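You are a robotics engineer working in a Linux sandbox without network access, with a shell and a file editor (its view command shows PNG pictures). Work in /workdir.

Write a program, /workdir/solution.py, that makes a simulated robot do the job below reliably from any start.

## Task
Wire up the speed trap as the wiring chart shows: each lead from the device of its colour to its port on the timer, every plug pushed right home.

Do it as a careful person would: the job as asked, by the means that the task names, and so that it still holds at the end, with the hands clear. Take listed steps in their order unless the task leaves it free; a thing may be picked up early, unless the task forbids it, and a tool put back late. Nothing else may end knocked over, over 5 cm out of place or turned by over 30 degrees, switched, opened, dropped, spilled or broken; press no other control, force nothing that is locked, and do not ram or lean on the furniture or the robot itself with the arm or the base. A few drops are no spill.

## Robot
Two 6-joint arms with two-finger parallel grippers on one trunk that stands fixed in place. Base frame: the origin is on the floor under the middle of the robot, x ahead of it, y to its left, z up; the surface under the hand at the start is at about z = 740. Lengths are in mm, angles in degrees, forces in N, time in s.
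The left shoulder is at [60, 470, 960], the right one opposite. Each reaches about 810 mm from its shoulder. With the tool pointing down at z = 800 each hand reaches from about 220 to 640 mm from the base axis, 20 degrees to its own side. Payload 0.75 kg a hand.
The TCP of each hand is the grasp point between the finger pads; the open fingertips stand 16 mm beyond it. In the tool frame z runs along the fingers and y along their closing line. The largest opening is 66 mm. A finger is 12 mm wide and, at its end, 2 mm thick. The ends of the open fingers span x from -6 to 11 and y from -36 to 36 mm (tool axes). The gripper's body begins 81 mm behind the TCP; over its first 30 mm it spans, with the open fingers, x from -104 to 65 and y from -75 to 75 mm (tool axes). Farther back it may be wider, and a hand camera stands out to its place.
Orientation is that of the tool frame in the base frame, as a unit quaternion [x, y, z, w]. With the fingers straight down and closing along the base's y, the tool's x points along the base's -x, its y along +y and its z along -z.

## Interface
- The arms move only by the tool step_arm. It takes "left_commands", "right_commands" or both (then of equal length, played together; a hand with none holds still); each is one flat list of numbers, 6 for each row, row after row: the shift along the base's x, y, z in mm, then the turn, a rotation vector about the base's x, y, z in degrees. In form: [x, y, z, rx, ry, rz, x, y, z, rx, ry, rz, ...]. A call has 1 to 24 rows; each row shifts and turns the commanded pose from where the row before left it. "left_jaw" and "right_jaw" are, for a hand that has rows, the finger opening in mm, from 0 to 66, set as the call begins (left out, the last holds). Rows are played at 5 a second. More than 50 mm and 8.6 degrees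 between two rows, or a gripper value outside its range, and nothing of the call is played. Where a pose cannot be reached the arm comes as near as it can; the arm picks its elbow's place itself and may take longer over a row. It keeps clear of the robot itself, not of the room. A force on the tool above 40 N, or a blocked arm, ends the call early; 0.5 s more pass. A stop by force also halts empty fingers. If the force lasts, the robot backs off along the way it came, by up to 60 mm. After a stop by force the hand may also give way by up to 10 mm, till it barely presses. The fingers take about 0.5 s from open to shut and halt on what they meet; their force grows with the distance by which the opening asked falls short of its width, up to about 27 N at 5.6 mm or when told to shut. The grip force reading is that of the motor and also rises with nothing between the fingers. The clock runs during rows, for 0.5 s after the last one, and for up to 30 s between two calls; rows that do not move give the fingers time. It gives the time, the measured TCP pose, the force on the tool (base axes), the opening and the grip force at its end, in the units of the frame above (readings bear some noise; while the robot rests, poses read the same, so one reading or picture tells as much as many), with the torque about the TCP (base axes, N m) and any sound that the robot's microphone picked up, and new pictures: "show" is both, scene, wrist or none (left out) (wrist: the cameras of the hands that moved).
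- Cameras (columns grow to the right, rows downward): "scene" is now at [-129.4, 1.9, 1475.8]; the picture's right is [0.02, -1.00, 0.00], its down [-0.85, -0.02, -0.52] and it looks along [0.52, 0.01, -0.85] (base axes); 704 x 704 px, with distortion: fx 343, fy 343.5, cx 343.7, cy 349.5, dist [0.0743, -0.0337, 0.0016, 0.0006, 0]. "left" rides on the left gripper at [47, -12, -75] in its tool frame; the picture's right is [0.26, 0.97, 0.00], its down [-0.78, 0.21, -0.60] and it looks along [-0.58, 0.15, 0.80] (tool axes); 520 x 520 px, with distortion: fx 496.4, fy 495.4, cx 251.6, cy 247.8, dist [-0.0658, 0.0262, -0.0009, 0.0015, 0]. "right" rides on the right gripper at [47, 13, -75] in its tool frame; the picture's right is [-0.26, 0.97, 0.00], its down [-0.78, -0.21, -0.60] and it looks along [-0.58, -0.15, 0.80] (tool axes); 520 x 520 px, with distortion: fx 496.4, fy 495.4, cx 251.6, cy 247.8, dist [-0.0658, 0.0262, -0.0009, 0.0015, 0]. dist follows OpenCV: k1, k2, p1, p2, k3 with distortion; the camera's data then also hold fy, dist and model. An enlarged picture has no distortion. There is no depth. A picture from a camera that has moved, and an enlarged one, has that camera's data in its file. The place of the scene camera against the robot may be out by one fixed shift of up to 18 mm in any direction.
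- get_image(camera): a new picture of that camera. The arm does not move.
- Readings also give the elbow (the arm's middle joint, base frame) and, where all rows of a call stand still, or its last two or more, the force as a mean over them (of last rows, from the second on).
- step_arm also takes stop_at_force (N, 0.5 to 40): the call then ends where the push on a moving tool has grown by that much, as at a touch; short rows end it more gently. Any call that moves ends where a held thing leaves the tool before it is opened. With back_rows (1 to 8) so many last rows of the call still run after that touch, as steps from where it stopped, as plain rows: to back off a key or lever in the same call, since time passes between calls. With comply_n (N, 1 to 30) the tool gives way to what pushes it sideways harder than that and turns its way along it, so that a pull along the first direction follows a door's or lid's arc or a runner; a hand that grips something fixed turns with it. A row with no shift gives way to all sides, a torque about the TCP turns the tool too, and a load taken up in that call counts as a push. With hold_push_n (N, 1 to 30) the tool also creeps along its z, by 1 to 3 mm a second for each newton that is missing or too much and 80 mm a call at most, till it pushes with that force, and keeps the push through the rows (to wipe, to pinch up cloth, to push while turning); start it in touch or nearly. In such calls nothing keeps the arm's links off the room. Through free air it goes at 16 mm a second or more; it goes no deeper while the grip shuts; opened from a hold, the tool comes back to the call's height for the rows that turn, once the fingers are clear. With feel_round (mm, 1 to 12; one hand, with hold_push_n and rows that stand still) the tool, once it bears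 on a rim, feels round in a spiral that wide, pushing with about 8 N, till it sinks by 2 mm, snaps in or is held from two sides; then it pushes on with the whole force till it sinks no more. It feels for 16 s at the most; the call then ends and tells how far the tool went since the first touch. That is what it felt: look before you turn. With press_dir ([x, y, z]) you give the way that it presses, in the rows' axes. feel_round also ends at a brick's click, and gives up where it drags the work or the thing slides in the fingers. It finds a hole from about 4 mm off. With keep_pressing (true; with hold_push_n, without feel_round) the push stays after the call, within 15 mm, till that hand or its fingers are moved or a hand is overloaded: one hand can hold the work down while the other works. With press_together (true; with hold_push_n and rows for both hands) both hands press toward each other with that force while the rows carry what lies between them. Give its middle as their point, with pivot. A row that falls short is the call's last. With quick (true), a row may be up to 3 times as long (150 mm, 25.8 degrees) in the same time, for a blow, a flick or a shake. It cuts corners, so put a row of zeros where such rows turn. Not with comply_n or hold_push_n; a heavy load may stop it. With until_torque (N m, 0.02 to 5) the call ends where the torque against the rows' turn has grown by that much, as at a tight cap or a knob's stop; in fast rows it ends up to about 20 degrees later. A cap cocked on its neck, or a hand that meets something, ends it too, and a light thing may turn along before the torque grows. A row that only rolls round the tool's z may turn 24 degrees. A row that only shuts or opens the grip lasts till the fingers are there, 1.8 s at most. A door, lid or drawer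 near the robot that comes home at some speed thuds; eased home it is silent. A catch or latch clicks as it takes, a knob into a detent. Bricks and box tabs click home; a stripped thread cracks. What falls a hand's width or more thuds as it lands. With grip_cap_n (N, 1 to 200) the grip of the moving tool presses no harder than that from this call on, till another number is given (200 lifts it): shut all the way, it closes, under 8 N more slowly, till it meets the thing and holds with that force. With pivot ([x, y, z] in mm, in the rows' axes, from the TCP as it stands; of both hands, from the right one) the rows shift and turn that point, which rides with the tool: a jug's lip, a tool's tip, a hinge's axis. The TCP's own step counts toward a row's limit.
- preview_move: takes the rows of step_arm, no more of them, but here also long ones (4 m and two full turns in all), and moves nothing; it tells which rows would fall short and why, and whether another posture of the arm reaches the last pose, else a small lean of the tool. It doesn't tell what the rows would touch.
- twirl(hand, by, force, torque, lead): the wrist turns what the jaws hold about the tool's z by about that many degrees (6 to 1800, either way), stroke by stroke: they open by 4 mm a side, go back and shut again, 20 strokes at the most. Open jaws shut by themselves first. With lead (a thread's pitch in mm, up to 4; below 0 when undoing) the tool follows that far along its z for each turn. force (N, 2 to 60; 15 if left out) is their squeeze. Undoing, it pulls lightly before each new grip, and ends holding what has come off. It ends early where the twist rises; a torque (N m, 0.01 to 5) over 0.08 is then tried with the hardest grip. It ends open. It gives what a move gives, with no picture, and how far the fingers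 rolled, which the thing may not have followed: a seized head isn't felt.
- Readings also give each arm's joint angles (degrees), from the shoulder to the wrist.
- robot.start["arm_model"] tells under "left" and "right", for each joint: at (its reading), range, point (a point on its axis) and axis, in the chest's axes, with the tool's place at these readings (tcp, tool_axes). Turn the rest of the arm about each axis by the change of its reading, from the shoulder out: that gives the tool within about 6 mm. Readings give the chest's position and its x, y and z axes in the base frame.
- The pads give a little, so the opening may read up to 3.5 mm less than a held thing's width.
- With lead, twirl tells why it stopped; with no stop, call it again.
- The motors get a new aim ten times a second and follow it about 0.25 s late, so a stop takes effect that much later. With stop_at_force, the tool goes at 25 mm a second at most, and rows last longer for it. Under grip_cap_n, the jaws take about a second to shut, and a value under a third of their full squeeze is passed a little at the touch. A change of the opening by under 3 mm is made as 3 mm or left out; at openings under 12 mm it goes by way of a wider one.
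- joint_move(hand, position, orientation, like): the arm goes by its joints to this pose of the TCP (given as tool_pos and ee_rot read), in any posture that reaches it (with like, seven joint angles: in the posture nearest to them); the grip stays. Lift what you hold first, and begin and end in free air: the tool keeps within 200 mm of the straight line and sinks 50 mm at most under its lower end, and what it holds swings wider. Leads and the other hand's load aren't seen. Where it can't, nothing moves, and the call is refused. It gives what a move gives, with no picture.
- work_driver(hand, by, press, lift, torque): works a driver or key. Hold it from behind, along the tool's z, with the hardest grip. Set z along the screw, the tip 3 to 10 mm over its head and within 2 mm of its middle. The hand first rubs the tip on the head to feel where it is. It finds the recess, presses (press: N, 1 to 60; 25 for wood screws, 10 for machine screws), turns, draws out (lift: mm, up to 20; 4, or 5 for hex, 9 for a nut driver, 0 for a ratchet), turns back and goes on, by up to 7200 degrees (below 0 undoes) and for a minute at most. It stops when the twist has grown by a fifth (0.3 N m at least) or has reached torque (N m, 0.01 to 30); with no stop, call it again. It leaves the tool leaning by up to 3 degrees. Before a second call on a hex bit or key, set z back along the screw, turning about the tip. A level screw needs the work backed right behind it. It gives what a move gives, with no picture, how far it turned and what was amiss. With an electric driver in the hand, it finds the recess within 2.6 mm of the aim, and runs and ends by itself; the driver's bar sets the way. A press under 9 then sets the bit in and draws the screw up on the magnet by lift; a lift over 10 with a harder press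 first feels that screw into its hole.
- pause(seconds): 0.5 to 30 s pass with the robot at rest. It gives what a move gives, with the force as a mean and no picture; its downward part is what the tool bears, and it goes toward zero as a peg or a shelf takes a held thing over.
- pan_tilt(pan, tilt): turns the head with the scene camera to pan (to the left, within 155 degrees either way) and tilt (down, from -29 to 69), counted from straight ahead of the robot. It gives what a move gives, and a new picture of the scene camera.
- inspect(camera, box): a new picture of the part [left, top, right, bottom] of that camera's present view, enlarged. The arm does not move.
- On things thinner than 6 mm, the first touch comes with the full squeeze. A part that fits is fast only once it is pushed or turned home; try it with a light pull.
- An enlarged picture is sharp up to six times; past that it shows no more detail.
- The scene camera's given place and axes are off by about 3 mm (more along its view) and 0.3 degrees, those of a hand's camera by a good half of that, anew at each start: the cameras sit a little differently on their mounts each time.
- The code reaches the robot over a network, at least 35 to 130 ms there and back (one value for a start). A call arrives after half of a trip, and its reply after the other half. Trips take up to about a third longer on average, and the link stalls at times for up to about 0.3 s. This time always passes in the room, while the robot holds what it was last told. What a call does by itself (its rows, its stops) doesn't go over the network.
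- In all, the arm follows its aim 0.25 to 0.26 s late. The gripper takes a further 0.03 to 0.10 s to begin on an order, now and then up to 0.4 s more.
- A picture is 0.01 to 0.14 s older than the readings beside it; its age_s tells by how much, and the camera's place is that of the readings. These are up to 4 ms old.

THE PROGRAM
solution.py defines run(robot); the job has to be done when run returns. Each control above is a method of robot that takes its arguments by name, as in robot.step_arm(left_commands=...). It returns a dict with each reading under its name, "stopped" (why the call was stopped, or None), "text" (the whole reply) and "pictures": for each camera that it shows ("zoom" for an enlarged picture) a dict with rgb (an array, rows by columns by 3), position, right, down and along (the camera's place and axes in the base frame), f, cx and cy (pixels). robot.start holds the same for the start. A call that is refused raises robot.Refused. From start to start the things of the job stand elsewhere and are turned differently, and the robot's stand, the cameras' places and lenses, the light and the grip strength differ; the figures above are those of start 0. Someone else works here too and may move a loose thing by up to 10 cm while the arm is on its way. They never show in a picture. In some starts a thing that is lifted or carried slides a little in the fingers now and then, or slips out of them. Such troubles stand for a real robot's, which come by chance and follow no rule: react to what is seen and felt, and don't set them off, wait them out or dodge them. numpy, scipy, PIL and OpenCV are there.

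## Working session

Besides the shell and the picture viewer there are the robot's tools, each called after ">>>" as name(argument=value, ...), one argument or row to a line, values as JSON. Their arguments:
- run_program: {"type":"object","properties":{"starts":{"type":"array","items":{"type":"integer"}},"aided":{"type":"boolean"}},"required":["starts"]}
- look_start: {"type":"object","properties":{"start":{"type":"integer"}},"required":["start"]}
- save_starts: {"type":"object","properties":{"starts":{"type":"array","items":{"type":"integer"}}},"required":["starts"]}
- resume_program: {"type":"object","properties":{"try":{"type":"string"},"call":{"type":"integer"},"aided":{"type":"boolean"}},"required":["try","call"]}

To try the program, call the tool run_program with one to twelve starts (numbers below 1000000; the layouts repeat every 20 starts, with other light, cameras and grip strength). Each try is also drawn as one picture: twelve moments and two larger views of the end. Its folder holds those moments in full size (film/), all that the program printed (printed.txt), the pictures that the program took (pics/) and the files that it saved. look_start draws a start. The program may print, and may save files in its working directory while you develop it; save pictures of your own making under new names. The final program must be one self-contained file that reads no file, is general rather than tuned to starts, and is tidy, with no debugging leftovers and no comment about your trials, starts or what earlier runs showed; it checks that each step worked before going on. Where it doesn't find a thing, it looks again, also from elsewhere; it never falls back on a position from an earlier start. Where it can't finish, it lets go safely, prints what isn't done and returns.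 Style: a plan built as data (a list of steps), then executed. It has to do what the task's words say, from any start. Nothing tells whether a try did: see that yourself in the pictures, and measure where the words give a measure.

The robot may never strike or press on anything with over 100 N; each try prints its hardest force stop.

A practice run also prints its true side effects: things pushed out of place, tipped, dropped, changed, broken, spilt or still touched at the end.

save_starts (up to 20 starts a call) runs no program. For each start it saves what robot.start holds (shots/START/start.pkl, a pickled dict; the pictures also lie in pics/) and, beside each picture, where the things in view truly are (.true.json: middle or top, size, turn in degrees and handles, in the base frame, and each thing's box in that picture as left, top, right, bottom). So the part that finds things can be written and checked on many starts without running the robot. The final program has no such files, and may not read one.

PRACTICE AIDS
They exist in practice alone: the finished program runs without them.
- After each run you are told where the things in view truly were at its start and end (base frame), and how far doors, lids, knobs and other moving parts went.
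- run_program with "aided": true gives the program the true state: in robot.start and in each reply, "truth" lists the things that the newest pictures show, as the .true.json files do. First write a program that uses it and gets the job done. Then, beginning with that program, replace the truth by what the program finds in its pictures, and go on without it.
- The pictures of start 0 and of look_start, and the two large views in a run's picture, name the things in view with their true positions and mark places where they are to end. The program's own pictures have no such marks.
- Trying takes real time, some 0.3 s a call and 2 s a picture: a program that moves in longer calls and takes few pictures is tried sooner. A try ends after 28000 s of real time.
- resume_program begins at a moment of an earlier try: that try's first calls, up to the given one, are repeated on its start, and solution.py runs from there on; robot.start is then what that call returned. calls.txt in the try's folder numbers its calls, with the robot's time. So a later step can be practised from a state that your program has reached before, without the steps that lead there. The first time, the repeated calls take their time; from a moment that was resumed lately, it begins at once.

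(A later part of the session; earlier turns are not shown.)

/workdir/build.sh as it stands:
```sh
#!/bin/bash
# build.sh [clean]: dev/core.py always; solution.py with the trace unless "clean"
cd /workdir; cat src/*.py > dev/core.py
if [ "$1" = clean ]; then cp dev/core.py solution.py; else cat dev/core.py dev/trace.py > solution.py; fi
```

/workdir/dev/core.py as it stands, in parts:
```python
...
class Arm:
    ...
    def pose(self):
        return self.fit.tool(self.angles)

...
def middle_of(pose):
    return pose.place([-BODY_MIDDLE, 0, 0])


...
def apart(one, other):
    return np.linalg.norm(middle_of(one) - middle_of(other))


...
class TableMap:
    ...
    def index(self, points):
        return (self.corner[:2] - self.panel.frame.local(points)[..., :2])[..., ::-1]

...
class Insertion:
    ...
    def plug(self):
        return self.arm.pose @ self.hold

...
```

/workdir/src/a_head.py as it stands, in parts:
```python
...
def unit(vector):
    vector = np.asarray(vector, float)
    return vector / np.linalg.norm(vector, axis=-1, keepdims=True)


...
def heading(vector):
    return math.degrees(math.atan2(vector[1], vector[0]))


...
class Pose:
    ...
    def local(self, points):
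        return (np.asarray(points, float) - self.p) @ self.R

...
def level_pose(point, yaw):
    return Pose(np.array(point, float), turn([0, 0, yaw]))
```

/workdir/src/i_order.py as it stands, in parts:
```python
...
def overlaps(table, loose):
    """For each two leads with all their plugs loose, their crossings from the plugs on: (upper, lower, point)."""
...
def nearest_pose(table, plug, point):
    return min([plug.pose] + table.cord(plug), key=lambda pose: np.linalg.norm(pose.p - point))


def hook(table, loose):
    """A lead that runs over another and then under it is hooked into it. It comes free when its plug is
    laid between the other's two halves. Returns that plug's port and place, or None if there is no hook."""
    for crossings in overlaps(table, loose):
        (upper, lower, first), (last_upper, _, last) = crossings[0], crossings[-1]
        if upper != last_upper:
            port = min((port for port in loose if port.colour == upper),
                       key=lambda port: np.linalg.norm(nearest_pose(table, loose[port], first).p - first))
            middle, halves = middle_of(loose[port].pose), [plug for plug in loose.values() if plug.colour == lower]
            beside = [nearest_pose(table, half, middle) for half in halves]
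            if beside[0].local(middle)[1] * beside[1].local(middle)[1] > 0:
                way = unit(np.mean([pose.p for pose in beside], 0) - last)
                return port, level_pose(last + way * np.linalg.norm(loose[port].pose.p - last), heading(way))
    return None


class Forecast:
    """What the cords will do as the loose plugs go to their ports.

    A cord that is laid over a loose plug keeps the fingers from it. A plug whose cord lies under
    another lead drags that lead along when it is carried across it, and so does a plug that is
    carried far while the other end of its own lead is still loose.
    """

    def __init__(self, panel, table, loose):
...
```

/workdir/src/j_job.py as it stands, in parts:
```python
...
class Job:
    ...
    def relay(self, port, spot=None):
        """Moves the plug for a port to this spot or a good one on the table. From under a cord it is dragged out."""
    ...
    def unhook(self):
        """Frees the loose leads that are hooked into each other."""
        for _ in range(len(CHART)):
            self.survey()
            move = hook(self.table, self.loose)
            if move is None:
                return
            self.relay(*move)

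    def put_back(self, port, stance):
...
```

```bash
cd /workdir && cat src/h_hand.py src/f_arm.py
```

```text
# ---------------------------------------------------------------- one plug into one port

HAND_BODY = np.array([(x, y, -81.0) for x in np.linspace(-104, 65, 9) for y in (-75, 0, 75)]
                     + [(x, y, -72.0) for x in (30, 65) for y in (-30, 30)])
CARRY_HEIGHT = 65.0
BODY_GRIP, SHOULDER_GRIP = 18.0, 35.0


def usual_hold(tilt, back=BODY_GRIP):
    """A lying plug in the tool's frame, when the fingertips stand on the table so far behind its front."""
    axes = tool_axes(0, tilt)
    height = -(FINGER @ axes[2]).min() - AXIS_HEIGHT
    return Pose(np.array([-back - axes[0] @ FINGERTIP, 0, height]), axes).inverse()


def tool_at_port(port, hold, roll, depth):
    """The tool's pose with the held plug in line and its tip so deep in the port."""
    return port.frame @ Pose(np.array([depth - PIN[port.kind], 0, 0]), turn([roll, 0, 0])) @ hold.inverse()


def backed_off(tool, distance, behind=0.0):
    return tool @ Pose(np.array([behind, 0, -distance]), np.eye(3))


def finger_outline(height, width):
    """The least and greatest x, and the greatest y, of the fingers at a height above their tips."""
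    return -0.9 - 0.32 * height, 9.2 + 0.17 * height, width / 2 + 1.6 + 0.52 * height


def hand_is_clear(panel, tool, width=24.0):
    """Whether the gripper stays in front of the devices or above them."""
    heights = np.linspace(0, 90, 10)
    least, greatest, beside = finger_outline(heights, width)
    fingers = [np.c_[x, side * beside, FINGERTIP[2] - heights] for x in (np.maximum(least, -19), greatest) for side in (-1, 1)]
    x, y, z = panel.frame.local(tool.place(np.vstack([HAND_BODY, *fingers]))).T
    roof = np.where(x > 62, 133, np.where(y < panel.span[0] + 62, 113, 87))
    return bool(np.all((x < -1) | (z > roof)) and z[:len(HAND_BODY)].min() > 25)


def fingers_miss(ports, tool, width):
    """Whether the fingers come down to this pose without meeting or enclosing the plugs in these ports."""
    spots = [slid(port.frame, -back).p - lift * UP for port in ports for back in range(0, 36, 5) for lift in (0, 12, 24)]
    x, y, z = tool.local(np.reshape(spots, (-1, 3))).T
    least, greatest, beside = finger_outline(FINGERTIP[2] - z, width)
    return not np.any((x > least - 7) & (x < greatest + 7) & (np.abs(y) < beside + 7))


def check_hold(arm, kind):
    if abs(arm.width - (THICKNESS[kind] - 1.2)) > 2.0:
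        raise Setback(f"the {arm.side} hand does not hold the plug")


class Insertion:
    """Guides a held plug into a port, by the holding hand's camera and by that of the watching hand."""

    def __init__(self, panel, port, arm, watcher, hold, roll):
        self.panel, self.port, self.arm, self.watcher, self.hold, self.roll = panel, port, arm, watcher, hold, roll
        self.pin, self.trim = PIN[port.kind], np.zeros(6)
        self.anchors = {arm: np.zeros(3), watcher: np.zeros(3)}

    @property
    def plug(self):
        return self.arm.pose @ self.hold

    @property
    def tip(self):
        """The pin's tip in the port's frame."""
        return self.port.frame.local(self.plug.place([self.pin, 0, 0]))

    def tool_at(self, depth):
        return tool_at_port(self.port, self.hold, self.roll, depth)

    def anchored(self, arm, view, reach):
        """Shifts the view so that it shows the port's hole exactly where that is taken to be."""
        view.pose = view.pose.shifted(self.anchors[arm])
        if reach:
            spot, quality = locate_port(view, self.port.frame, self.port.kind, reach)
            if quality > 0.3:
                sight = unit(spot - view.pose.p)
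                shift = self.port.frame.p - spot
                shift -= sight * (shift @ sight)
                self.anchors[arm] += shift
                view.pose = view.pose.shifted(shift)
        return view

    def measure(self, reach=0.0):
        """The held plug as both cameras show it; they look further round if it is not where it was."""
        views = [self.anchored(self.arm, self.arm.look(), reach),
                 self.anchored(self.watcher, self.watcher.zoom(self.plug.place([-4, 0, 0]), 42), reach)]
        tool = self.arm.pose.shifted(self.anchors[self.arm])
        covers = finger_hulls(tool, self.arm.width + 1.2)
        scene = views, self.port.colour
        plug = fit_plug(*scene, self.plug, (2, 1, 1, 1.5, 2.5, 2), covers, self.port.frame)
        if plug.body_clearness < 0.55:
            pivot = Pose(np.array([-BODY_GRIP, 0, 0]), np.eye(3))
            guesses = [self.plug @ pivot @ Pose(np.array([slide, 0, drop]), turn([0, pitch, 0])) @ pivot.inverse()
                       for slide in (-6, 0, 6) for drop in (-2, 2) for pitch in (-16, 0, 16)]
            plug = find_plug(*scene, guesses + [plug.pose], (2.5, 1.2, 1.5, 1.5, 5, 2), covers, self.port.frame)
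        return plug

    def approach(self, *depths):
        for depth in depths:
            self.arm.go(self.tool_at(depth), speed=1.0 if depth > -12 else 3.0, trust=0.45 if depth < 0 else 0.0)
            check_hold(self.arm, self.port.kind)

    def push(self, force):
        """Pushes along the port. Tells whether the arm could keep that force up."""
        arm = self.arm
        reply = arm.press(self.tool_at(self.tip[0] + 0.5), force * self.panel.inward, self.trim)
        self.trim = self.trim + 0.5 * (arm.angles_for(self.tool_at(self.tip[0])) - arm.angles)
        return not reply["stopped"]

    def line_up(self):
        """Brings the tip close before the port, until two looks agree on how the plug sits."""
        for depth, reach in ((-18, 7), (-11, 3), (-11, 3), (-11, 3)):
            self.approach(depth - 3, depth)
            before, seen = self.plug, self.measure(reach)
            if seen.body_clearness < 0.3:
                raise Setback("the plug is not seen in the fingers")
            self.hold = self.arm.pose.inverse() @ seen.pose
            if self.arm.ease(self.tool_at(self.pin)) < -12 or not hand_is_clear(self.panel, self.tool_at(self.pin - 3)):
                raise Setback("the plug sits askew in the fingers")
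            if depth > -15 and np.linalg.norm(before.p - seen.pose.p) < 1.5:
                return

    def enter(self):
        """Feeds the pin into the hole. Tells whether it went in."""
        for _ in range(3):
            self.approach(-7, -4, -1.5)
            if np.linalg.norm(self.tip[1:]) < 0.8:
                break
        self.approach(3)
        self.trim = np.zeros(6)
        for force in (3, 6, 8, 11):
            self.push(force)
        return self.tip[0] > 3.0

    def insert(self):
        for _ in range(4):
            self.line_up()
            if self.enter():
                return
            self.arm.relax()
        raise Setback("the pin does not go into the port")

    def drive_home(self):
        """Pushes ever harder, until the plug is seen to be home or the arm or the grip gives out."""
        for force in (14, 17, 19, 21, 24, 27):
            if not self.push(force):
                return
            if self.tip[0] > self.pin + (-0.6 if force > 17 else 1.5):
                seen = self.measure()
                self.hold = slid(self.hold, self.plug.local(seen.pose.p)[0] * (seen.body_clearness > 0.3))
                if self.tip[0] > self.pin - 0.3 or not hand_is_clear(self.panel, self.tool_at(self.pin + 1)):
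                    return

    def let_go(self):
        self.arm.relax()
        self.arm.relax(jaw=THICKNESS[self.port.kind] + 13)
        self.arm.shift(-50 * self.arm.pose.R[:, 2], 15)

    def look_closely(self, tilt):
        """The gap of a plug that is in the port, as the empty hand's own camera shows it."""
        arm, self.hold = self.arm, usual_hold(tilt)
        view, _ = arm.look_from(backed_off(self.tool_at(self.pin), 55, 25), self.panel)
        return plug_gap([view], self.port, finger_hulls(arm.pose, WIDE))

    def take_in_port(self, tilt, back, gap):
        self.hold, self.trim = usual_hold(tilt, back), np.zeros(6)
        tool = self.tool_at(self.pin - gap)
        self.arm.go(backed_off(tool, 45), backed_off(tool, 22), speed=15, jaw=THICKNESS[self.port.kind] + 11)
        self.arm.go(backed_off(tool, 10), speed=5)
        self.arm.go(tool, speed=3)
        self.arm.play([STILL] * 4, jaw=0)

    def push_again(self, tilt, gap):
        """Takes a plug that stands out of its port behind its body, and pushes on its shoulder."""
        self.take_in_port(tilt, SHOULDER_GRIP, gap)
        if all(self.push(force) for force in (6, 12, 16)):
            self.arm.play([STILL] * 10, hold_push_n=28, press_dir=self.panel.inward.tolist())
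        self.let_go()

    def pull_out(self, tilt, gap):
        self.take_in_port(tilt, BODY_GRIP, gap)
        check_hold(self.arm, self.port.kind)
        self.arm.go(self.tool_at(-25), speed=2, trust=0.0)
        if self.tip[0] > -3:
            raise Setback(f"the plug does not come out of {self.port.name}")


# ---------------------------------------------------------------- the arms

class Kinematics:
    """The joint chain of one arm, from the robot's own model of it."""

    def __init__(self, model, chest):
        self.joints = [i for i, axis in enumerate(model["axis"]) if np.any(axis)]
        self.home = np.array(model["at"])[self.joints]
        self.limits = np.array(model["range"])[self.joints]
        self.points = chest.place(np.array(model["point"])[self.joints])
        self.axes = unit(np.array(model["axis"])[self.joints]) @ chest.R.T
        self.tool = chest @ Pose(np.array(model["tcp"]), squared_up(np.array(model["tool_axes"]).T))
        shoulder, elbow, wrist = self.points[[1, 2, 4]]
        self.wrist, self.length = self.tool.local(wrist), np.linalg.norm([elbow - shoulder, wrist - elbow], axis=1).sum()

    def forward(self, angles):
        """The tool's pose, and how it shifts and turns per degree of each joint."""
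        frame = Pose(np.zeros(3), np.eye(3))
        axes, points = [], []
        for axis, point, twist in zip(self.axes, self.points, turn(self.axes * (angles - self.home)[:, None])):
            axes.append(frame.R @ axis)
            points.append(frame.place(point))
            frame = frame @ Pose(point - twist @ point, twist)
        tool = frame @ self.tool
        return tool, np.vstack([np.radians(np.cross(axes, tool.p - np.array(points))).T, np.transpose(axes)])

    def inverse(self, pose, angles):
        """The joint angles for a pose, and whether they reach it."""
        angles = np.array(angles, float)
        if np.linalg.norm(pose.place(self.wrist) - self.points[1]) > self.length:
            return angles, False
        for _ in range(25):
            tool, jacobian = self.forward(angles)
            error = tool.change_to(pose)
            if np.abs(error).max() < 0.002:
                return angles, bool(np.all((angles > self.limits[:, 0]) & (angles < self.limits[:, 1])))
            step = np.linalg.solve(jacobian.T @ jacobian + 1e-4 * np.eye(6), jacobian.T @ error)
            angles += step * min(1.0, 20 / np.abs(step).max())
        return angles, False


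def tool_axes(yaw, tilt, roll=0.0):
    """Fingers down and leaning forward by tilt, rolled about the forward line, turned by yaw."""
    return turn([0, 0, yaw]) @ turn([roll, 0, 0]) @ turn([0, -tilt, 0]) @ np.diag([-1.0, 1.0, -1.0])


FINGER = np.array([(9.2, 0, 15.4), (9.2, 1.6, 15.4), (-0.9, 0, 15.4), (-0.9, 1.6, 15.4),
                   (-18.5, 4.3, -40), (-8, 30, -40), (18.7, 31, -40), (18.7, 0, -40)])
FINGERTIP = np.array([4.1, 0.0, 15.4])
WIDE = 66.0


def finger_hulls(tool, width):
    """The corners of the two wedge-shaped fingers."""
    return [tool.place((FINGER + [0, width / 2, 0]) * [1, side, 1]) for side in (-1, 1)]


def finger_shift(view, tool, width):
    """By how much the dark fingers appear shifted in their own camera's view, and how clearly."""
    points, normals = (np.concatenate(part) for part in
                       zip(*(Hull(view, corners).samples(4) for corners in finger_hulls(tool, width))))
    near = (tool.local(points)[:, 2] > -12) & view.shows(view.pixels(points), 12)
    points, normals = points[near], normals[near]
    grey = np.log(blurred(view.rgb.max(-1), 1.0) + 15)
    shift, cube = np.zeros(3), np.mgrid[-4:5, -4:5, -4:5].reshape(3, -1).T
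    for step, span in ((1.4, 4), (0.45, 2), (0.15, 1.5)):
        pixels = view.pixels(points + (shift + step * cube)[:, None])
        scores = np.clip(sampled(grey, pixels + span * normals) - sampled(grey, pixels - span * normals), -0.3, 0.8).mean(1)
        shift = shift + step * cube[np.argmax(scores)]
    return shift, scores.max()


class Calibration:
    """What an arm's readings are off by: joint angles, the arm's place, and its camera's seat."""

    PRIOR = np.array([1.2, 0.8, 0.8, 2.8, 2.0, 2.5] + [12.0] * 3 + [0.5] * 3 + [0.2] * 3)
    UNEXPLAINED = np.array([0.5] * 3 + [0.15] * 3)

    def __init__(self, chain, mount):
        self.chain, self.mount = chain, mount
        self.mean, self.covariance = np.zeros(len(self.PRIOR)), np.diag(self.PRIOR ** 2)

    def tool(self, angles):
        return self.chain.forward(angles + self.mean[:6])[0].shifted(self.mean[6:9])

    def angles(self, tool, near):
        angles, reached = self.chain.inverse(tool.shifted(-self.mean[6:9]), near + self.mean[:6])
        return angles - self.mean[:6], reached

    @property
    def seat(self):
        return self.mount @ Pose(self.mean[9:12], turn(self.mean[12:]))

    def learn(self, view, angles, panel):
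        tool, jacobian = self.chain.forward(angles + self.mean[:6])
        camera = tool @ self.seat
        jacobian[:3] += np.radians(np.cross(jacobian[3:].T, camera.p - tool.p)).T
        effects = np.hstack([jacobian, np.eye(6, 3), np.kron(np.eye(2), camera.R)])
        before = effects @ self.covariance @ effects.T + np.diag(self.UNEXPLAINED ** 2)
        change, after, count = locate_camera(view, panel, before)
        if count >= 2:
            gain = np.linalg.solve(before, effects @ self.covariance).T
            self.mean = self.mean + gain @ change
            self.covariance = self.covariance - gain @ (before - after) @ gain.T
        return count


# A sliding joint trails its aim by about so many degrees, and gives so much to the arm's weight.
JOINT_DRAG = np.array([0.12, 0.73, 0.3, 0.1, 0.15, 0.1])
JOINT_GIVE = np.array([0.0, 0.3, 0.4, 0.0, 0.0, 0.0])
JOINT_STIFFNESS = np.array([76.0, 265.0, 260.0, 30.0, 115.0, 11.0])  # N m per radian
STILL = np.zeros(6)


class Arm:
    """One arm: its readings, its commanded pose and its true pose."""

    def __init__(self, robot, side):
        self.robot, self.side = robot, side
        self.sign = 1 if side == "left" else -1
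        start = robot.start
        chest = Pose(np.array(start["chest position"]), squared_up(np.array(start["chest axes"]).T))
        self.chain = Kinematics(start["arm_model"][side], chest)
        self.take(start)
        self.aim, self.jaw = self.read, self.width
        self.bias = -JOINT_GIVE * self.chain.forward(self.angles)[1][2]
        self.lens = View(start["pictures"][side])
        shift, clearness = finger_shift(self.lens, self.read, self.width)
        self.fit = Calibration(self.chain, self.read.inverse() @ self.lens.pose.shifted(-shift * (clearness > 0.3)))
        self.resting = Pose(np.array([300, self.sign * 470, 930.0]), tool_axes(0, 15))
        self.resting_angles = self.fit.angles(self.resting, self.angles)[0]

    def take(self, reply):
        self.read = Pose(np.array(reply[f"{self.side}_tool_pos"], float),
                         Rotation.from_quat(reply[f"{self.side}_ee_rot"]).as_matrix())
        rounded = np.array(reply[f"{self.side}_joint angles"])[self.chain.joints]
        tool, jacobian = self.chain.forward(rounded)
        self.angles = rounded + np.linalg.solve(jacobian.T @ jacobian + np.eye(6), jacobian.T @ tool.change_to(self.read))
        self.force = np.array(reply[f"{self.side}_ft_force"], float)
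        self.width = reply[f"{self.side}_gripper_width"]

    @property
    def pose(self):
        return self.fit.tool(self.angles)

    @property
    def holds(self):
        return self.jaw == 0 and self.width > 1.5

    def view(self, picture):
        view = View(picture)
        view.pose = self.pose @ self.fit.seat
        return view

    def look(self):
        return self.view(self.robot.get_image(camera=self.side)["pictures"][self.side])

    def look_from(self, place, panel):
        """Goes there with open fingers and learns from the view. Returns it, and its number of landmarks."""
        self.go(place, jaw=WIDE, rest=2)
        view = self.look()
        return view, self.fit.learn(view, self.angles, panel)

    def facing(self, point, axes, distance):
        """The pose of the tool with these axes whose camera sees a point, so far off, between the fingers."""
        eye = self.fit.mount.p
        return Pose(point - axes @ (eye + distance * unit([0, 0, 22] - eye)), axes)

    def zoom(self, point, half_width):
        camera = self.pose @ self.fit.seat
        half = max(half_width * self.lens.focal[0] / camera.local(point)[2], self.lens.size[0] / 12)
        middle = np.clip(self.lens.pixels(point, camera), half, self.lens.size - half)
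        box = [int(value) for value in np.r_[middle - half, middle + half]]
        reply = self.robot.inspect(camera=self.side, box=box)
        return self.view(reply["pictures"]["zoom"])

    def sag(self, angles):
        return self.bias + JOINT_GIVE * self.chain.forward(angles)[1][2]

    def rows_to(self, angles, speed):
        """Rows that bring the aim to these angles. Shifts count in tenths of a mm, as the robot takes them."""
        start = self.aim
        change = start.change_to(self.chain.forward(angles + self.sag(angles))[0])
        count = max(1, math.ceil(np.linalg.norm(change[:3]) / speed), math.ceil(np.linalg.norm(change[3:]) / 7))
        rows = []
        for share in np.arange(1, count + 1) / count:
            row = self.aim.change_to(start.nudged(share * change))
            rows.append(np.r_[row[:3].round(1), row[3:].round(2)])
            self.aim = self.aim.nudged(rows[-1])
        return rows

    def play(self, rows, jaw=None, **options):
        if jaw is not None:
            self.jaw = options[f"{self.side}_jaw"] = float(jaw)
        for first in range(0, len(rows), 24):
            flat = [float(value) for row in rows[first:first + 24] for value in row]
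            reply = self.robot.step_arm(**{f"{self.side}_commands": flat}, **options)
            self.take(reply)
            if "commanded pose is now the measured" in reply["text"]:
                self.aim = self.read
                break
        return reply

    def learn_sag(self, before, led, trust):
        """Each joint that has slid shows how far from its aim it rests."""
        moved, lag = self.angles - before, led - self.angles
        slack = JOINT_DRAG + 0.1
        self.bias += trust * np.where(np.abs(moved) > 0.08, lag - np.sign(moved) * JOINT_DRAG,
                                      lag - np.clip(lag, -slack, slack))

    def angles_for(self, pose, near=None):
        for start in (self.angles if near is None else near, self.resting_angles):
            angles, reached = self.fit.angles(pose, start)
            if reached:
                return angles
        raise Setback(f"the {self.side} hand cannot reach there")

    def ease(self, *poses):
        """By how much the joints keep clear of their limits, a stretched elbow and a straight wrist."""
        angles, margins = self.resting_angles, []
        for pose in poses:
            angles, reached = self.fit.angles(pose, angles)
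            if not reached:
                return -90.0
            margins += [angles[2] - 40, angles[4] - 15, np.abs(self.chain.limits - angles[:, None]).min() - 4]
        return min(margins)

    def park(self):
        if np.linalg.norm(self.pose.p - self.resting.p) > 30:
            self.go(self.resting, jaw=WIDE, rest=0, trust=0.0)

    def go(self, *poses, speed=40.0, jaw=None, rest=1, trust=0.8, **options):
        """Moves through true poses, each joint's aim leading it by its drag, and rests there."""
        goals = [self.angles]
        for pose in poses:
            goals.append(self.angles_for(pose, goals[-1]))
        rows = []
        for before, goal in zip(goals, goals[1:]):
            led = goal + JOINT_DRAG * np.clip((goal - before) / 0.1, -1, 1)
            rows += self.rows_to(led, speed)
        reply = self.play(rows + [STILL] * rest, jaw, **options)
        if not reply["stopped"]:
            self.learn_sag(before, led, trust)
        return reply

    def shift(self, vector, speed, **options):
        count = math.ceil(np.linalg.norm(vector) / speed)
        row = np.r_[np.round(vector / count, 1), 0, 0, 0]
        self.aim = self.aim.shifted(count * row[:3])
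        self.play([row] * count + [STILL], **options)

    def relax(self, jaw=None):
        self.play(self.rows_to(self.angles, 40.0) + [STILL], jaw)

    def press(self, pose, force, trim=STILL):
        """Aims so far beyond a pose that the soft joints bear this force there, and no other."""
        goal = self.angles_for(pose)
        levers = np.degrees(self.chain.forward(goal)[1]) / 1000
        onward = np.linalg.solve(levers, np.r_[force, 0, 0, 0])
        led = goal + trim + np.degrees(levers[:3].T @ force / JOINT_STIFFNESS)
        led += JOINT_DRAG * np.clip(10 * onward / np.abs(onward).max(), -1, 1)
        return self.play(self.rows_to(led, 3.0) + [STILL])
```

```bash
cd /workdir && cat tmp/t23.py; echo ----; cat tmp/rp.py; echo ----; cat tmp/lg.sh; echo ---; cat tmp/sv.sh; echo ---; cat dev/trace.py; cat dev/off.py
```

```text
import sys; sys.path.insert(0,'/workdir/tmp')
from t19 import *
S._log=lambda *a:None
ims=[]
for s in map(int,sys.argv[1:]):
    job=mk(s); pn=job.panel; d=off.surveys()[s]
    if os.path.exists(f'/workdir/runs/025_start{s}'):
        import rp; dd=f'/workdir/runs/025_start{s}'; job=rp.job_of(dd); rp.survey(job,rp.triples(dd)[0])
    else:
        v=View(off.pic(sorted(glob.glob(d+'/pics/*zoom.png'))[0])); job.table=TableMap([v],pn,(-290,-356),(0,333))
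    short=lambda p: p.colour[0]+str(1+job.panel.ends(p.colour).index(p))
    h=hook(job.table,job.loose); f=Forecast(job.panel,job.table,job.loose)
    print(s,[[c[0][0]+'/'+c[1][0] for c in cs] for cs in overlaps(job.table,job.loose)], h and short(h[0]), ' '.join(map(short,f.order())))
    if h:
        im=S._picture(job); S._mark(job,im,h[1],(0,0,0),3); S._mark(job,im,job.loose[h[0]].pose,(0,0,0),1); ims.append(im)
off.save(ims,3,0.6)
----
# replay surveys of a run offline
import sys,os; sys.path.insert(0,'/workdir/dev'); sys.path.insert(0,'/workdir')
import off, pickle, glob, time, json, numpy as np, cv2
from solution import *
import solution as S
S._log=lambda *a:None
S._save=lambda *a,**k:'x'
class Rb: pass
def triples(d):
    fs=[f for f in sorted(glob.glob(d+'/pics/*_zoom.json')) if json.load(open(f))['position'][2]>1300]
    fs=[f[:-5] for f in fs][3:]
    return [fs[i:i+3] for i in range(0,len(fs)-2,3)]
def job_of(d):
    s=int(d.rstrip('/').split('start')[1])%20
    rb=Rb(); rb.start=pickle.load(open(f'/workdir/shots/{s}/start.pkl','rb')); job=Job(rb)
    job.panel=Panel([Port(n,c,Pose(p,R),l) for n,c,p,R,l in pickle.load(open(d+'/panel.pkl','rb'))])
    job.park=lambda:None
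    return job
def survey(job,tr):
    vs=[View(off.pic(f)) for f in tr]; job.scene_zoom=lambda *a,**k:vs.pop(0); job.surveyed=False; job.survey(); S._LAST['file']=None
def picture(job,label=''):
    im=S._picture(job)
    for p in job.loose.values():
        cv2.polylines(im,[S._px(job,np.array([q.p for q in job.table.cord(p)]))],False,(0,0,0),1)
        for c,q in job.table.crossings(p): cv2.circle(im,S._px(job,q.p).tolist(),7,dict(white=(255,255,255),red=(255,0,0),green=(0,255,0),blue=(0,0,255),yellow=(255,255,0))[c],2)
    cv2.putText(im,label,(5,25),0,0.8,(0,0,0),2)
    return im
if __name__=='__main__':
    os.chdir('/workdir/tmp'); ims=[]
    for a in sys.argv[3:]:
        d,ks=a.split(':'); d=glob.glob('/workdir/runs/'+d.replace('_','_start'))[0]; job=job_of(d); T=triples(d)
        for k in map(int,ks.split(',')):
            t0=time.time(); survey(job,T[k]); t1=time.time(); ims.append(picture(job,a.split(':')[0]+' %d'%k)); print(a,k,'%.1f %.1f'%(t1-t0,time.time()-t1))
    off.save(ims,int(sys.argv[1]),float(sys.argv[2]))
----
#!/bin/bash
grep -E "MOVE|Setback|ORDER|SEARCH|PUT BACK|PULL|Not done|All ten|!!|AGAIN| gap |Error|Trace|sound|end t" $1/printed.txt | sed 's/  */ /g' | cut -c1-${2:-150}
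---
#!/bin/bash
# sv.sh rundir [ncol scale first last]
python3 /workdir/tmp/cat.py /workdir/tmp/a.png ${2:-3} ${3:-0.65} $(ls $1/d*survey.jpg | sed -n "${4:-1},${5:-15}p")
---


# ======== development trace
import pickle, time as _time, functools
np.set_printoptions(precision=2, suppress=True, linewidth=220)
_N = [0]; _T = [0.0]; _LAST = {}
def _log(*a): print('%6.1f' % _T[0], *a)
def _save(tag, ims, ncol=2):
    _N[0] += 1
    ims = [np.clip(i, 0, 255).astype(np.uint8) for i in ims]
    h = max(i.shape[0] for i in ims); w = max(i.shape[1] for i in ims)
    ims = [cv2.copyMakeBorder(i, 0, h - i.shape[0], 0, w - i.shape[1], 0) for i in ims]
    cv2.imwrite(f'd{_N[0]:03d}_{tag}.jpg', np.hstack(ims)[..., ::-1]); return f'd{_N[0]:03d}'
def _overlay(v, pose, colour, covers=(), wall=None):
    im = np.clip(v.rgb, 0, 255).astype(np.uint8).copy()
    e = Edges(v, colour, pose, 1.0, covers, wall)
    for c in covers: cv2.polylines(im, [Hull(v, c).pixels.astype(np.int32)], True, (0, 255, 255), 1)
    for p in v.pixels(e.points): cv2.circle(im, tuple(np.rint(p * 16).astype(int)), 10, (255, 0, 255), -1, cv2.LINE_AA, 4)
    return im
def _mosaic(views, points):
    image = np.zeros(points.shape, np.float32); best = np.zeros(points.shape[:2])
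    for view in views:
        pixels = view.pixels(points); inset = np.minimum(pixels, view.size - 1 - pixels).min(-1); b = inset > best
        image[b] = sampled(view.rgb, pixels)[b]; best[b] = inset[b]
    return image
def _wrap(owner, name, after=None, before=None):
    old = getattr(owner, name) if not isinstance(owner, dict) else owner[name]
    def new(*a, **k):
        if before: before(*a, **k)
        try: r = old(*a, **k)
        except Setback as e:
            if after and name in ('measure',): after(None, *a, **k)
            raise
        if after: after(r, *a, **k)
        return r
    if isinstance(owner, dict): owner[name] = new
    else: setattr(owner, name, new)
_G = globals()
def _take(r, self, reply):
    _T[0] = reply.get('t', _T[0])
    if reply.get('stopped'): _log('  !! stopped', self.side, reply['stopped'][:70], self.force)
    if reply.get('sound'): _log('  sound', reply['sound'])
_wrap(Arm, 'take', _take)
def _fit(r, views, colour, guess, doubt, covers=(), wall=None): _LAST['fit'] = (r, views, covers, wall); _LAST['n'] = _LAST.get('n', 0) + 1
_wrap(_G, 'fit_plug', _fit); _wrap(_G, 'find_plug', _fit)
_wrap(_G, 'locate_port', lambda r, *a, **k: _LAST.setdefault('q', []).append(round(r[1], 2)))
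_wrap(Calibration, 'learn', lambda r, self, view, *a: _log('  learn', r, self.mean[:9]))
def _pre_measure(self, *a, **k): _LAST.update(n=0, q=[], plug=self.plug)
def _measure(r, self, *a, **k):
    plug, views, covers, wall = _LAST['fit']; n = _LAST['n']
    ims = [_overlay(v, plug.pose, plug.colour, covers, wall) for v in views]
    for im, v in zip(ims, views): cv2.circle(im, tuple(np.rint(v.pixels(self.port.frame.p)).astype(int)), 2, (0, 255, 0), -1)
    f = _save('m', ims)
    _log('  measure', f, 'n', n, 'q', _LAST['q'], 'sup', plug.support.ravel(), 'moved', _LAST['plug'].change_to(plug.pose), 'tip', self.port.frame.local(plug.pose.place([self.pin, 0, 0])), turn_of(plug.pose.R), 'anch', *self.anchors.values())
_wrap(Insertion, 'measure', _measure, _pre_measure)
_wrap(Insertion, 'approach', lambda r, self, *d: _log('  approach', d, self.tip, turn_of(self.plug.R), self.arm.force))
_wrap(Insertion, 'push', lambda r, self, f: _log('  push', f, self.tip, turn_of(self.plug.R), self.arm.force, self.arm.width))
_wrap(Insertion, 'push_again', None, lambda self, *a: _log('  PUSH AGAIN', a))
_wrap(Insertion, 'let_go', None, lambda self, *a: _log('  letgo', self.tip, self.arm.force, self.arm.width))
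_wrap(Insertion, 'pull_out', lambda r, self, *a: _log('  pulled', self.tip, self.arm.force), lambda self, *a: _log('  PULL OUT', a))
def _gap(r, self, *a):
    plug, views, covers, wall = _LAST['fit']
    _log('  gap', _save('gap', [_overlay(views[0], plug.pose, plug.colour, covers, wall)]), r if r is None else round(float(r), 1), self.port.name, plug.support)
_wrap(Insertion, 'look_closely', _gap)
_wrap(_G, 'plug_gap', lambda r, views, port, *a: _LAST.setdefault('gaps', {}).update({port.name.replace('timer ', 't'): '%s/%.2f' % (None if r is None else round(r, 1), _LAST['fit'][0].body_clearness)}))
_K = 1.3
def _px(job, points): return np.rint((np.array([40, job.table.corner[1] + 20]) - job.panel.frame.local(points)[..., :2])[..., ::-1] * _K).astype(np.int32)
def _picture(job):
    t = job.table; pn = job.panel
    pts = grid(pn.frame.place([40, t.corner[1] + 20, 6]), -pn.left / _K, -pn.inward / _K, int(_K * (t.points.shape[1] - 30)), 440)
    im = _mosaic(t.views, pts).clip(0, 255).astype(np.uint8).copy()
    for p in job.loose.values(): _mark(job, im, p.pose, (255, 0, 255))
    return im
def _mark(job, im, pose, c, w=1):
    a, b = _px(job, pose.place([[8, 0, 0], [-28, 0, 0]])).tolist(); cv2.line(im, a, b, c, w); cv2.circle(im, a, 2, (0, 0, 0), -1)
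def _show(job, text):
    if _LAST.get('file'):
        cv2.putText(_LAST['im'], text, (5, 430 - 18 * _LAST['lines']), 0, 0.6, (0, 0, 0), 2); _LAST['lines'] += 1
        cv2.imwrite(_LAST['file'], _LAST['im'][..., ::-1])
def _survey(r, self):
    if _LAST['was']: return
    im = _picture(self); f = _save('survey', [im]); _LAST.update(im=im, file=f + '_survey.jpg', lines=0)
    _log('SURVEY', f, 'home', sum(map(self.is_home, self.panel.ports.values())), ' '.join(f'{k}:{v}' for k, v in _LAST['gaps'].items()), '|', ' '.join('%s%.2f' % (p.colour[0], p.clearness) for p in self.loose.values()))
    if 'panel' not in _LAST: _LAST['panel'] = 1; pickle.dump([(p.name, p.colour, p.frame.p, p.frame.R, p.label) for p in self.panel.ports.values()], open('panel.pkl', 'wb'))
_wrap(Job, 'survey', _survey, lambda self: _LAST.update(gaps={}, was=self.surveyed))
_wrap(Forecast, 'order', lambda r, self: r and _log('ORDER', [p.name for p in r], self.stacked))
def _where(job, pose): return '(%.0f %.0f %.0f)' % (*job.panel.frame.local(pose.p)[:2], heading(pose.R[:, 0]))
_wrap(Job, 'plug_in', None, lambda self, port, *a: _LAST.update(what='plug %s %s' % (port.colour, port.name)))
def _relay(self, port, spot=None):
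    cords = Forecast(self.panel, self.table, self.loose).before(port, self.order)[0]
    _LAST.update(what='%s %s %s' % ('unhook' if spot else 'shift' if cords else 'relay', port.colour, port.name))
    if spot: _spot(spot, self, port, None, None, None)
    if 'im' in _LAST:
        for c in cords: cv2.polylines(_LAST['im'], [_px(self, c)], False, (0, 160, 160), 1)
_wrap(Job, 'relay', None, _relay)
def _prepick(self, plug, stance, grip):
    _LAST['target'] = plug
    _log('MOVE', _LAST['what'], stance.arm.side, 'tilt', stance.tilt, 'roll', stance.roll, _where(self, plug.pose), 'grip %.0f/%.0f' % (-grip.place.p[0], heading(grip.place.R[:, 0])), grip.gaps, 'cost %.1f' % grip.cost, 'burden %.1f' % burden(self.table, plug, self.obstacles(plug)), _LAST.pop('spot', ''))
    if 'im' in _LAST: cv2.circle(_LAST['im'], _px(self, (plug.pose @ grip.place).p).tolist(), 14, (0, 0, 0), 1); _show(self, _LAST['what'])
_wrap(Job, 'pick', lambda r, self, plug, stance, grip: _log('  width', stance.arm.width), _prepick)
def _again(r, self, table, plug):
    t = _LAST['map']; _log('  hover', _save('hover', [_overlay(t.views[0], r, plug.colour, t.covers)]), 'moved', plug.pose.change_to(r)[[0, 1, 5]])
_wrap(Job, 'find_again', _again)
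_wrap(Job, 'close_map', lambda r, *a: _LAST.update(map=r))
_wrap(Job, 'search', None, lambda self, c: _log('SEARCH', c))
_wrap(Job, 'put_back', None, lambda self, *a: _log('PUT BACK'))
_wrap(Job, 'withdraw', None, lambda self: _log('WITHDRAW'))
def _go(r, self, *poses, **k):
    if k.get('stop_at_force'): _log('  down', poses[-1].change_to(self.pose), self.force)
_wrap(Arm, 'go', _go)
def _spot(r, self, port, plug, arm, hold, dragged=False):
    _LAST['spot'] = ('drag ' if dragged else 'to ') + _where(self, r)
    if 'im' in _LAST: _mark(self, _LAST['im'], r, (0, 0, 0), 3)
_wrap(Job, 'free_spot', _spot)
_run = run
def run(robot):
    try: _run(robot)
    finally: print(' ' * 3000 + 'end t=%.0f' % _T[0])
import sys,json,glob,pickle,time; sys.path.insert(0,'/workdir/dev')
import numpy as np, cv2
from core import *
np.set_printoptions(precision=2,suppress=True,linewidth=200)
def pic(f):
    f=f[:-4] if f.endswith('.png') else f
    j=json.load(open(f+'.json')); j['rgb']=cv2.imread(f+'.png')[...,::-1].copy(); return j
def vw(f): return View(pic(f))
def surveys():
    out={}
    for d in glob.glob('/workdir/runs/00[34]_start*'): out[int(d.split('start')[1])]=d
    return dict(sorted(out.items()))
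def panel_of(s):
    d=surveys()[s]
    l,r=rough_row(vw(d+'/pics/001_scene'))
    return find_panel([vw(f) for f in sorted(glob.glob(d+'/pics/*zoom.png'))[1:]],l,r)
def save(ims,ncol=3,sc=1,f='/workdir/tmp/a.png'):
    ims=[np.clip(i,0,255).astype(np.uint8) for i in ims]
    if sc!=1: ims=[cv2.resize(i,None,fx=sc,fy=sc,interpolation=cv2.INTER_AREA if sc<1 else cv2.INTER_CUBIC) for i in ims]
    h=max(i.shape[0] for i in ims); w=max(i.shape[1] for i in ims)
    ims=[cv2.copyMakeBorder(i,0,h-i.shape[0],0,w-i.shape[1],0) for i in ims]
    while len(ims)%ncol: ims.append(np.zeros_like(ims[0]))
    cv2.imwrite(f,np.vstack([np.hstack(ims[i:i+ncol]) for i in range(0,len(ims),ncol)])[...,::-1])
def overlay(v,pose,colour,covers=(),sc=1,wall=None):
    im=np.clip(v.rgb,0,255).astype(np.uint8).copy()
    if sc!=1: im=cv2.resize(im,None,fx=sc,fy=sc,interpolation=cv2.INTER_CUBIC)
    e=Edges(v,colour,pose,1.0,covers,wall)
    for c in covers: cv2.polylines(im,[((Hull(v,c).pixels+.5)*sc-.5).astype(np.int32)],True,(0,255,255),1)
    for p in v.pixels(e.points): cv2.circle(im,tuple(np.rint(((p+.5)*sc-.5)*16).astype(int)),10,(255,0,255),-1,cv2.LINE_AA,4)
    return im
def mosaic(views, points):
    """The grid of points as seen by whichever view shows each best."""
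    image = np.zeros(points.shape, np.float32)
    best = np.zeros(points.shape[:2])
    for view in views:
        pixels = view.pixels(points)
        inset = np.minimum(pixels, view.size - 1 - pixels).min(-1)
        better = inset > best
        image[better] = sampled(view.rgb, pixels)[better]
        best[better] = inset[better]
    return image, best > 1
```

```bash
cd /workdir && python3 - <<'E'
import re
p='src/i_order.py'; s=open(p).read()
old=s[s.index('def hook(table, loose):'):s.index('class Forecast:')]
new='''def hooks(table, loose):
    """A lead that runs over another and then under it is hooked into it. It comes free when its plug is
    laid between the other's two halves. Gives such plugs' ports and places, the shortest move first."""
    moves = []
    for crossings in overlaps(table, loose):
        (upper, lower, first), (last_upper, _, last) = crossings[0], crossings[-1]
        if upper != last_upper:
            port = min((port for port in loose if port.colour == upper),
                       key=lambda port: np.linalg.norm(nearest_pose(table, loose[port], first).p - first))
            middle, halves = middle_of(loose[port].pose), [plug for plug in loose.values() if plug.colour == lower]
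            beside = [nearest_pose(table, half, middle) for half in halves]
            if beside[0].local(middle)[1] * beside[1].local(middle)[1] > 0:
                way = unit(np.mean([pose.p for pose in beside], 0) - last)
                moves.append((port, level_pose(last + way * np.linalg.norm(loose[port].pose.p - last), heading(way))))
    return sorted(moves, key=lambda move: apart(loose[move[0]].pose, move[1]))


'''
s=s.replace(old,new); open(p,'w').write(s)
p='src/j_job.py'; s=open(p).read()
s=s.replace('''            move = hook(self.table, self.loose)
            if move is None:
                return
            self.relay(*move)
''','''            moves = hooks(self.table, self.loose)
            if not moves:
                return
            self.relay(*moves[0])
''')
open(p,'w').write(s)
p='tmp/t23.py'; s=open(p).read()
s=s.replace("h=hook(job.table,job.loose);","hs=hooks(job.table,job.loose); h=hs[0] if hs else None; print([(short(a),round(apart(job.loose[a].pose,b))) for a,b in hs]);")
open(p,'w').write(s)
E
./build.sh; cd tmp; time python3 t23.py 1 3 8 10 17 18
```

```text
[('g2', 67)]
1 [['g/b', 'g/b', 'g/b', 'b/g', 'b/g']] g2 w2 w1 g1 g2 r2 r1 y1 y2 b2 b1
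[('b1', 94)]
3 [['b/g', 'b/g', 'g/b', 'g/b', 'g/b', 'g/b']] b1 w2 w1 g1 g2 b2 b1 r2 r1 y1 y2
[('w2', 51)]
8 [['w/r', 'w/r', 'r/w', 'r/w']] w2 r2 r1 w2 y1 w1 y2 g1 g2 b2 b1
[('r2', 73)]
10 [['r/g', 'r/g', 'g/r', 'g/r']] r2 w2 y1 w1 g1 g2 b2 r2 b1 r1 y2
[('r2', 90)]
17 [['r/g', 'r/g', 'g/r', 'g/r'], ['w/y', 'w/y', 'w/y', 'w/y', 'w/y', 'w/y']] r2 w2 w1 g1 g2 b2 b1 r2 r1 y2 y1
[('g1', 73), ('w2', 177)]
18 [['w/g', 'w/g', 'g/w'], ['g/r', 'g/r', 'r/g', 'r/g', 'r/g', 'r/g', 'r/g', 'r/g', 'r/g', 'r/g']] g1 r2 r1 w2 y2 y1 w1 g1 g2 b2 b1
real	0m53.344s
user	1m20.812s
sys	0m0.596s
```

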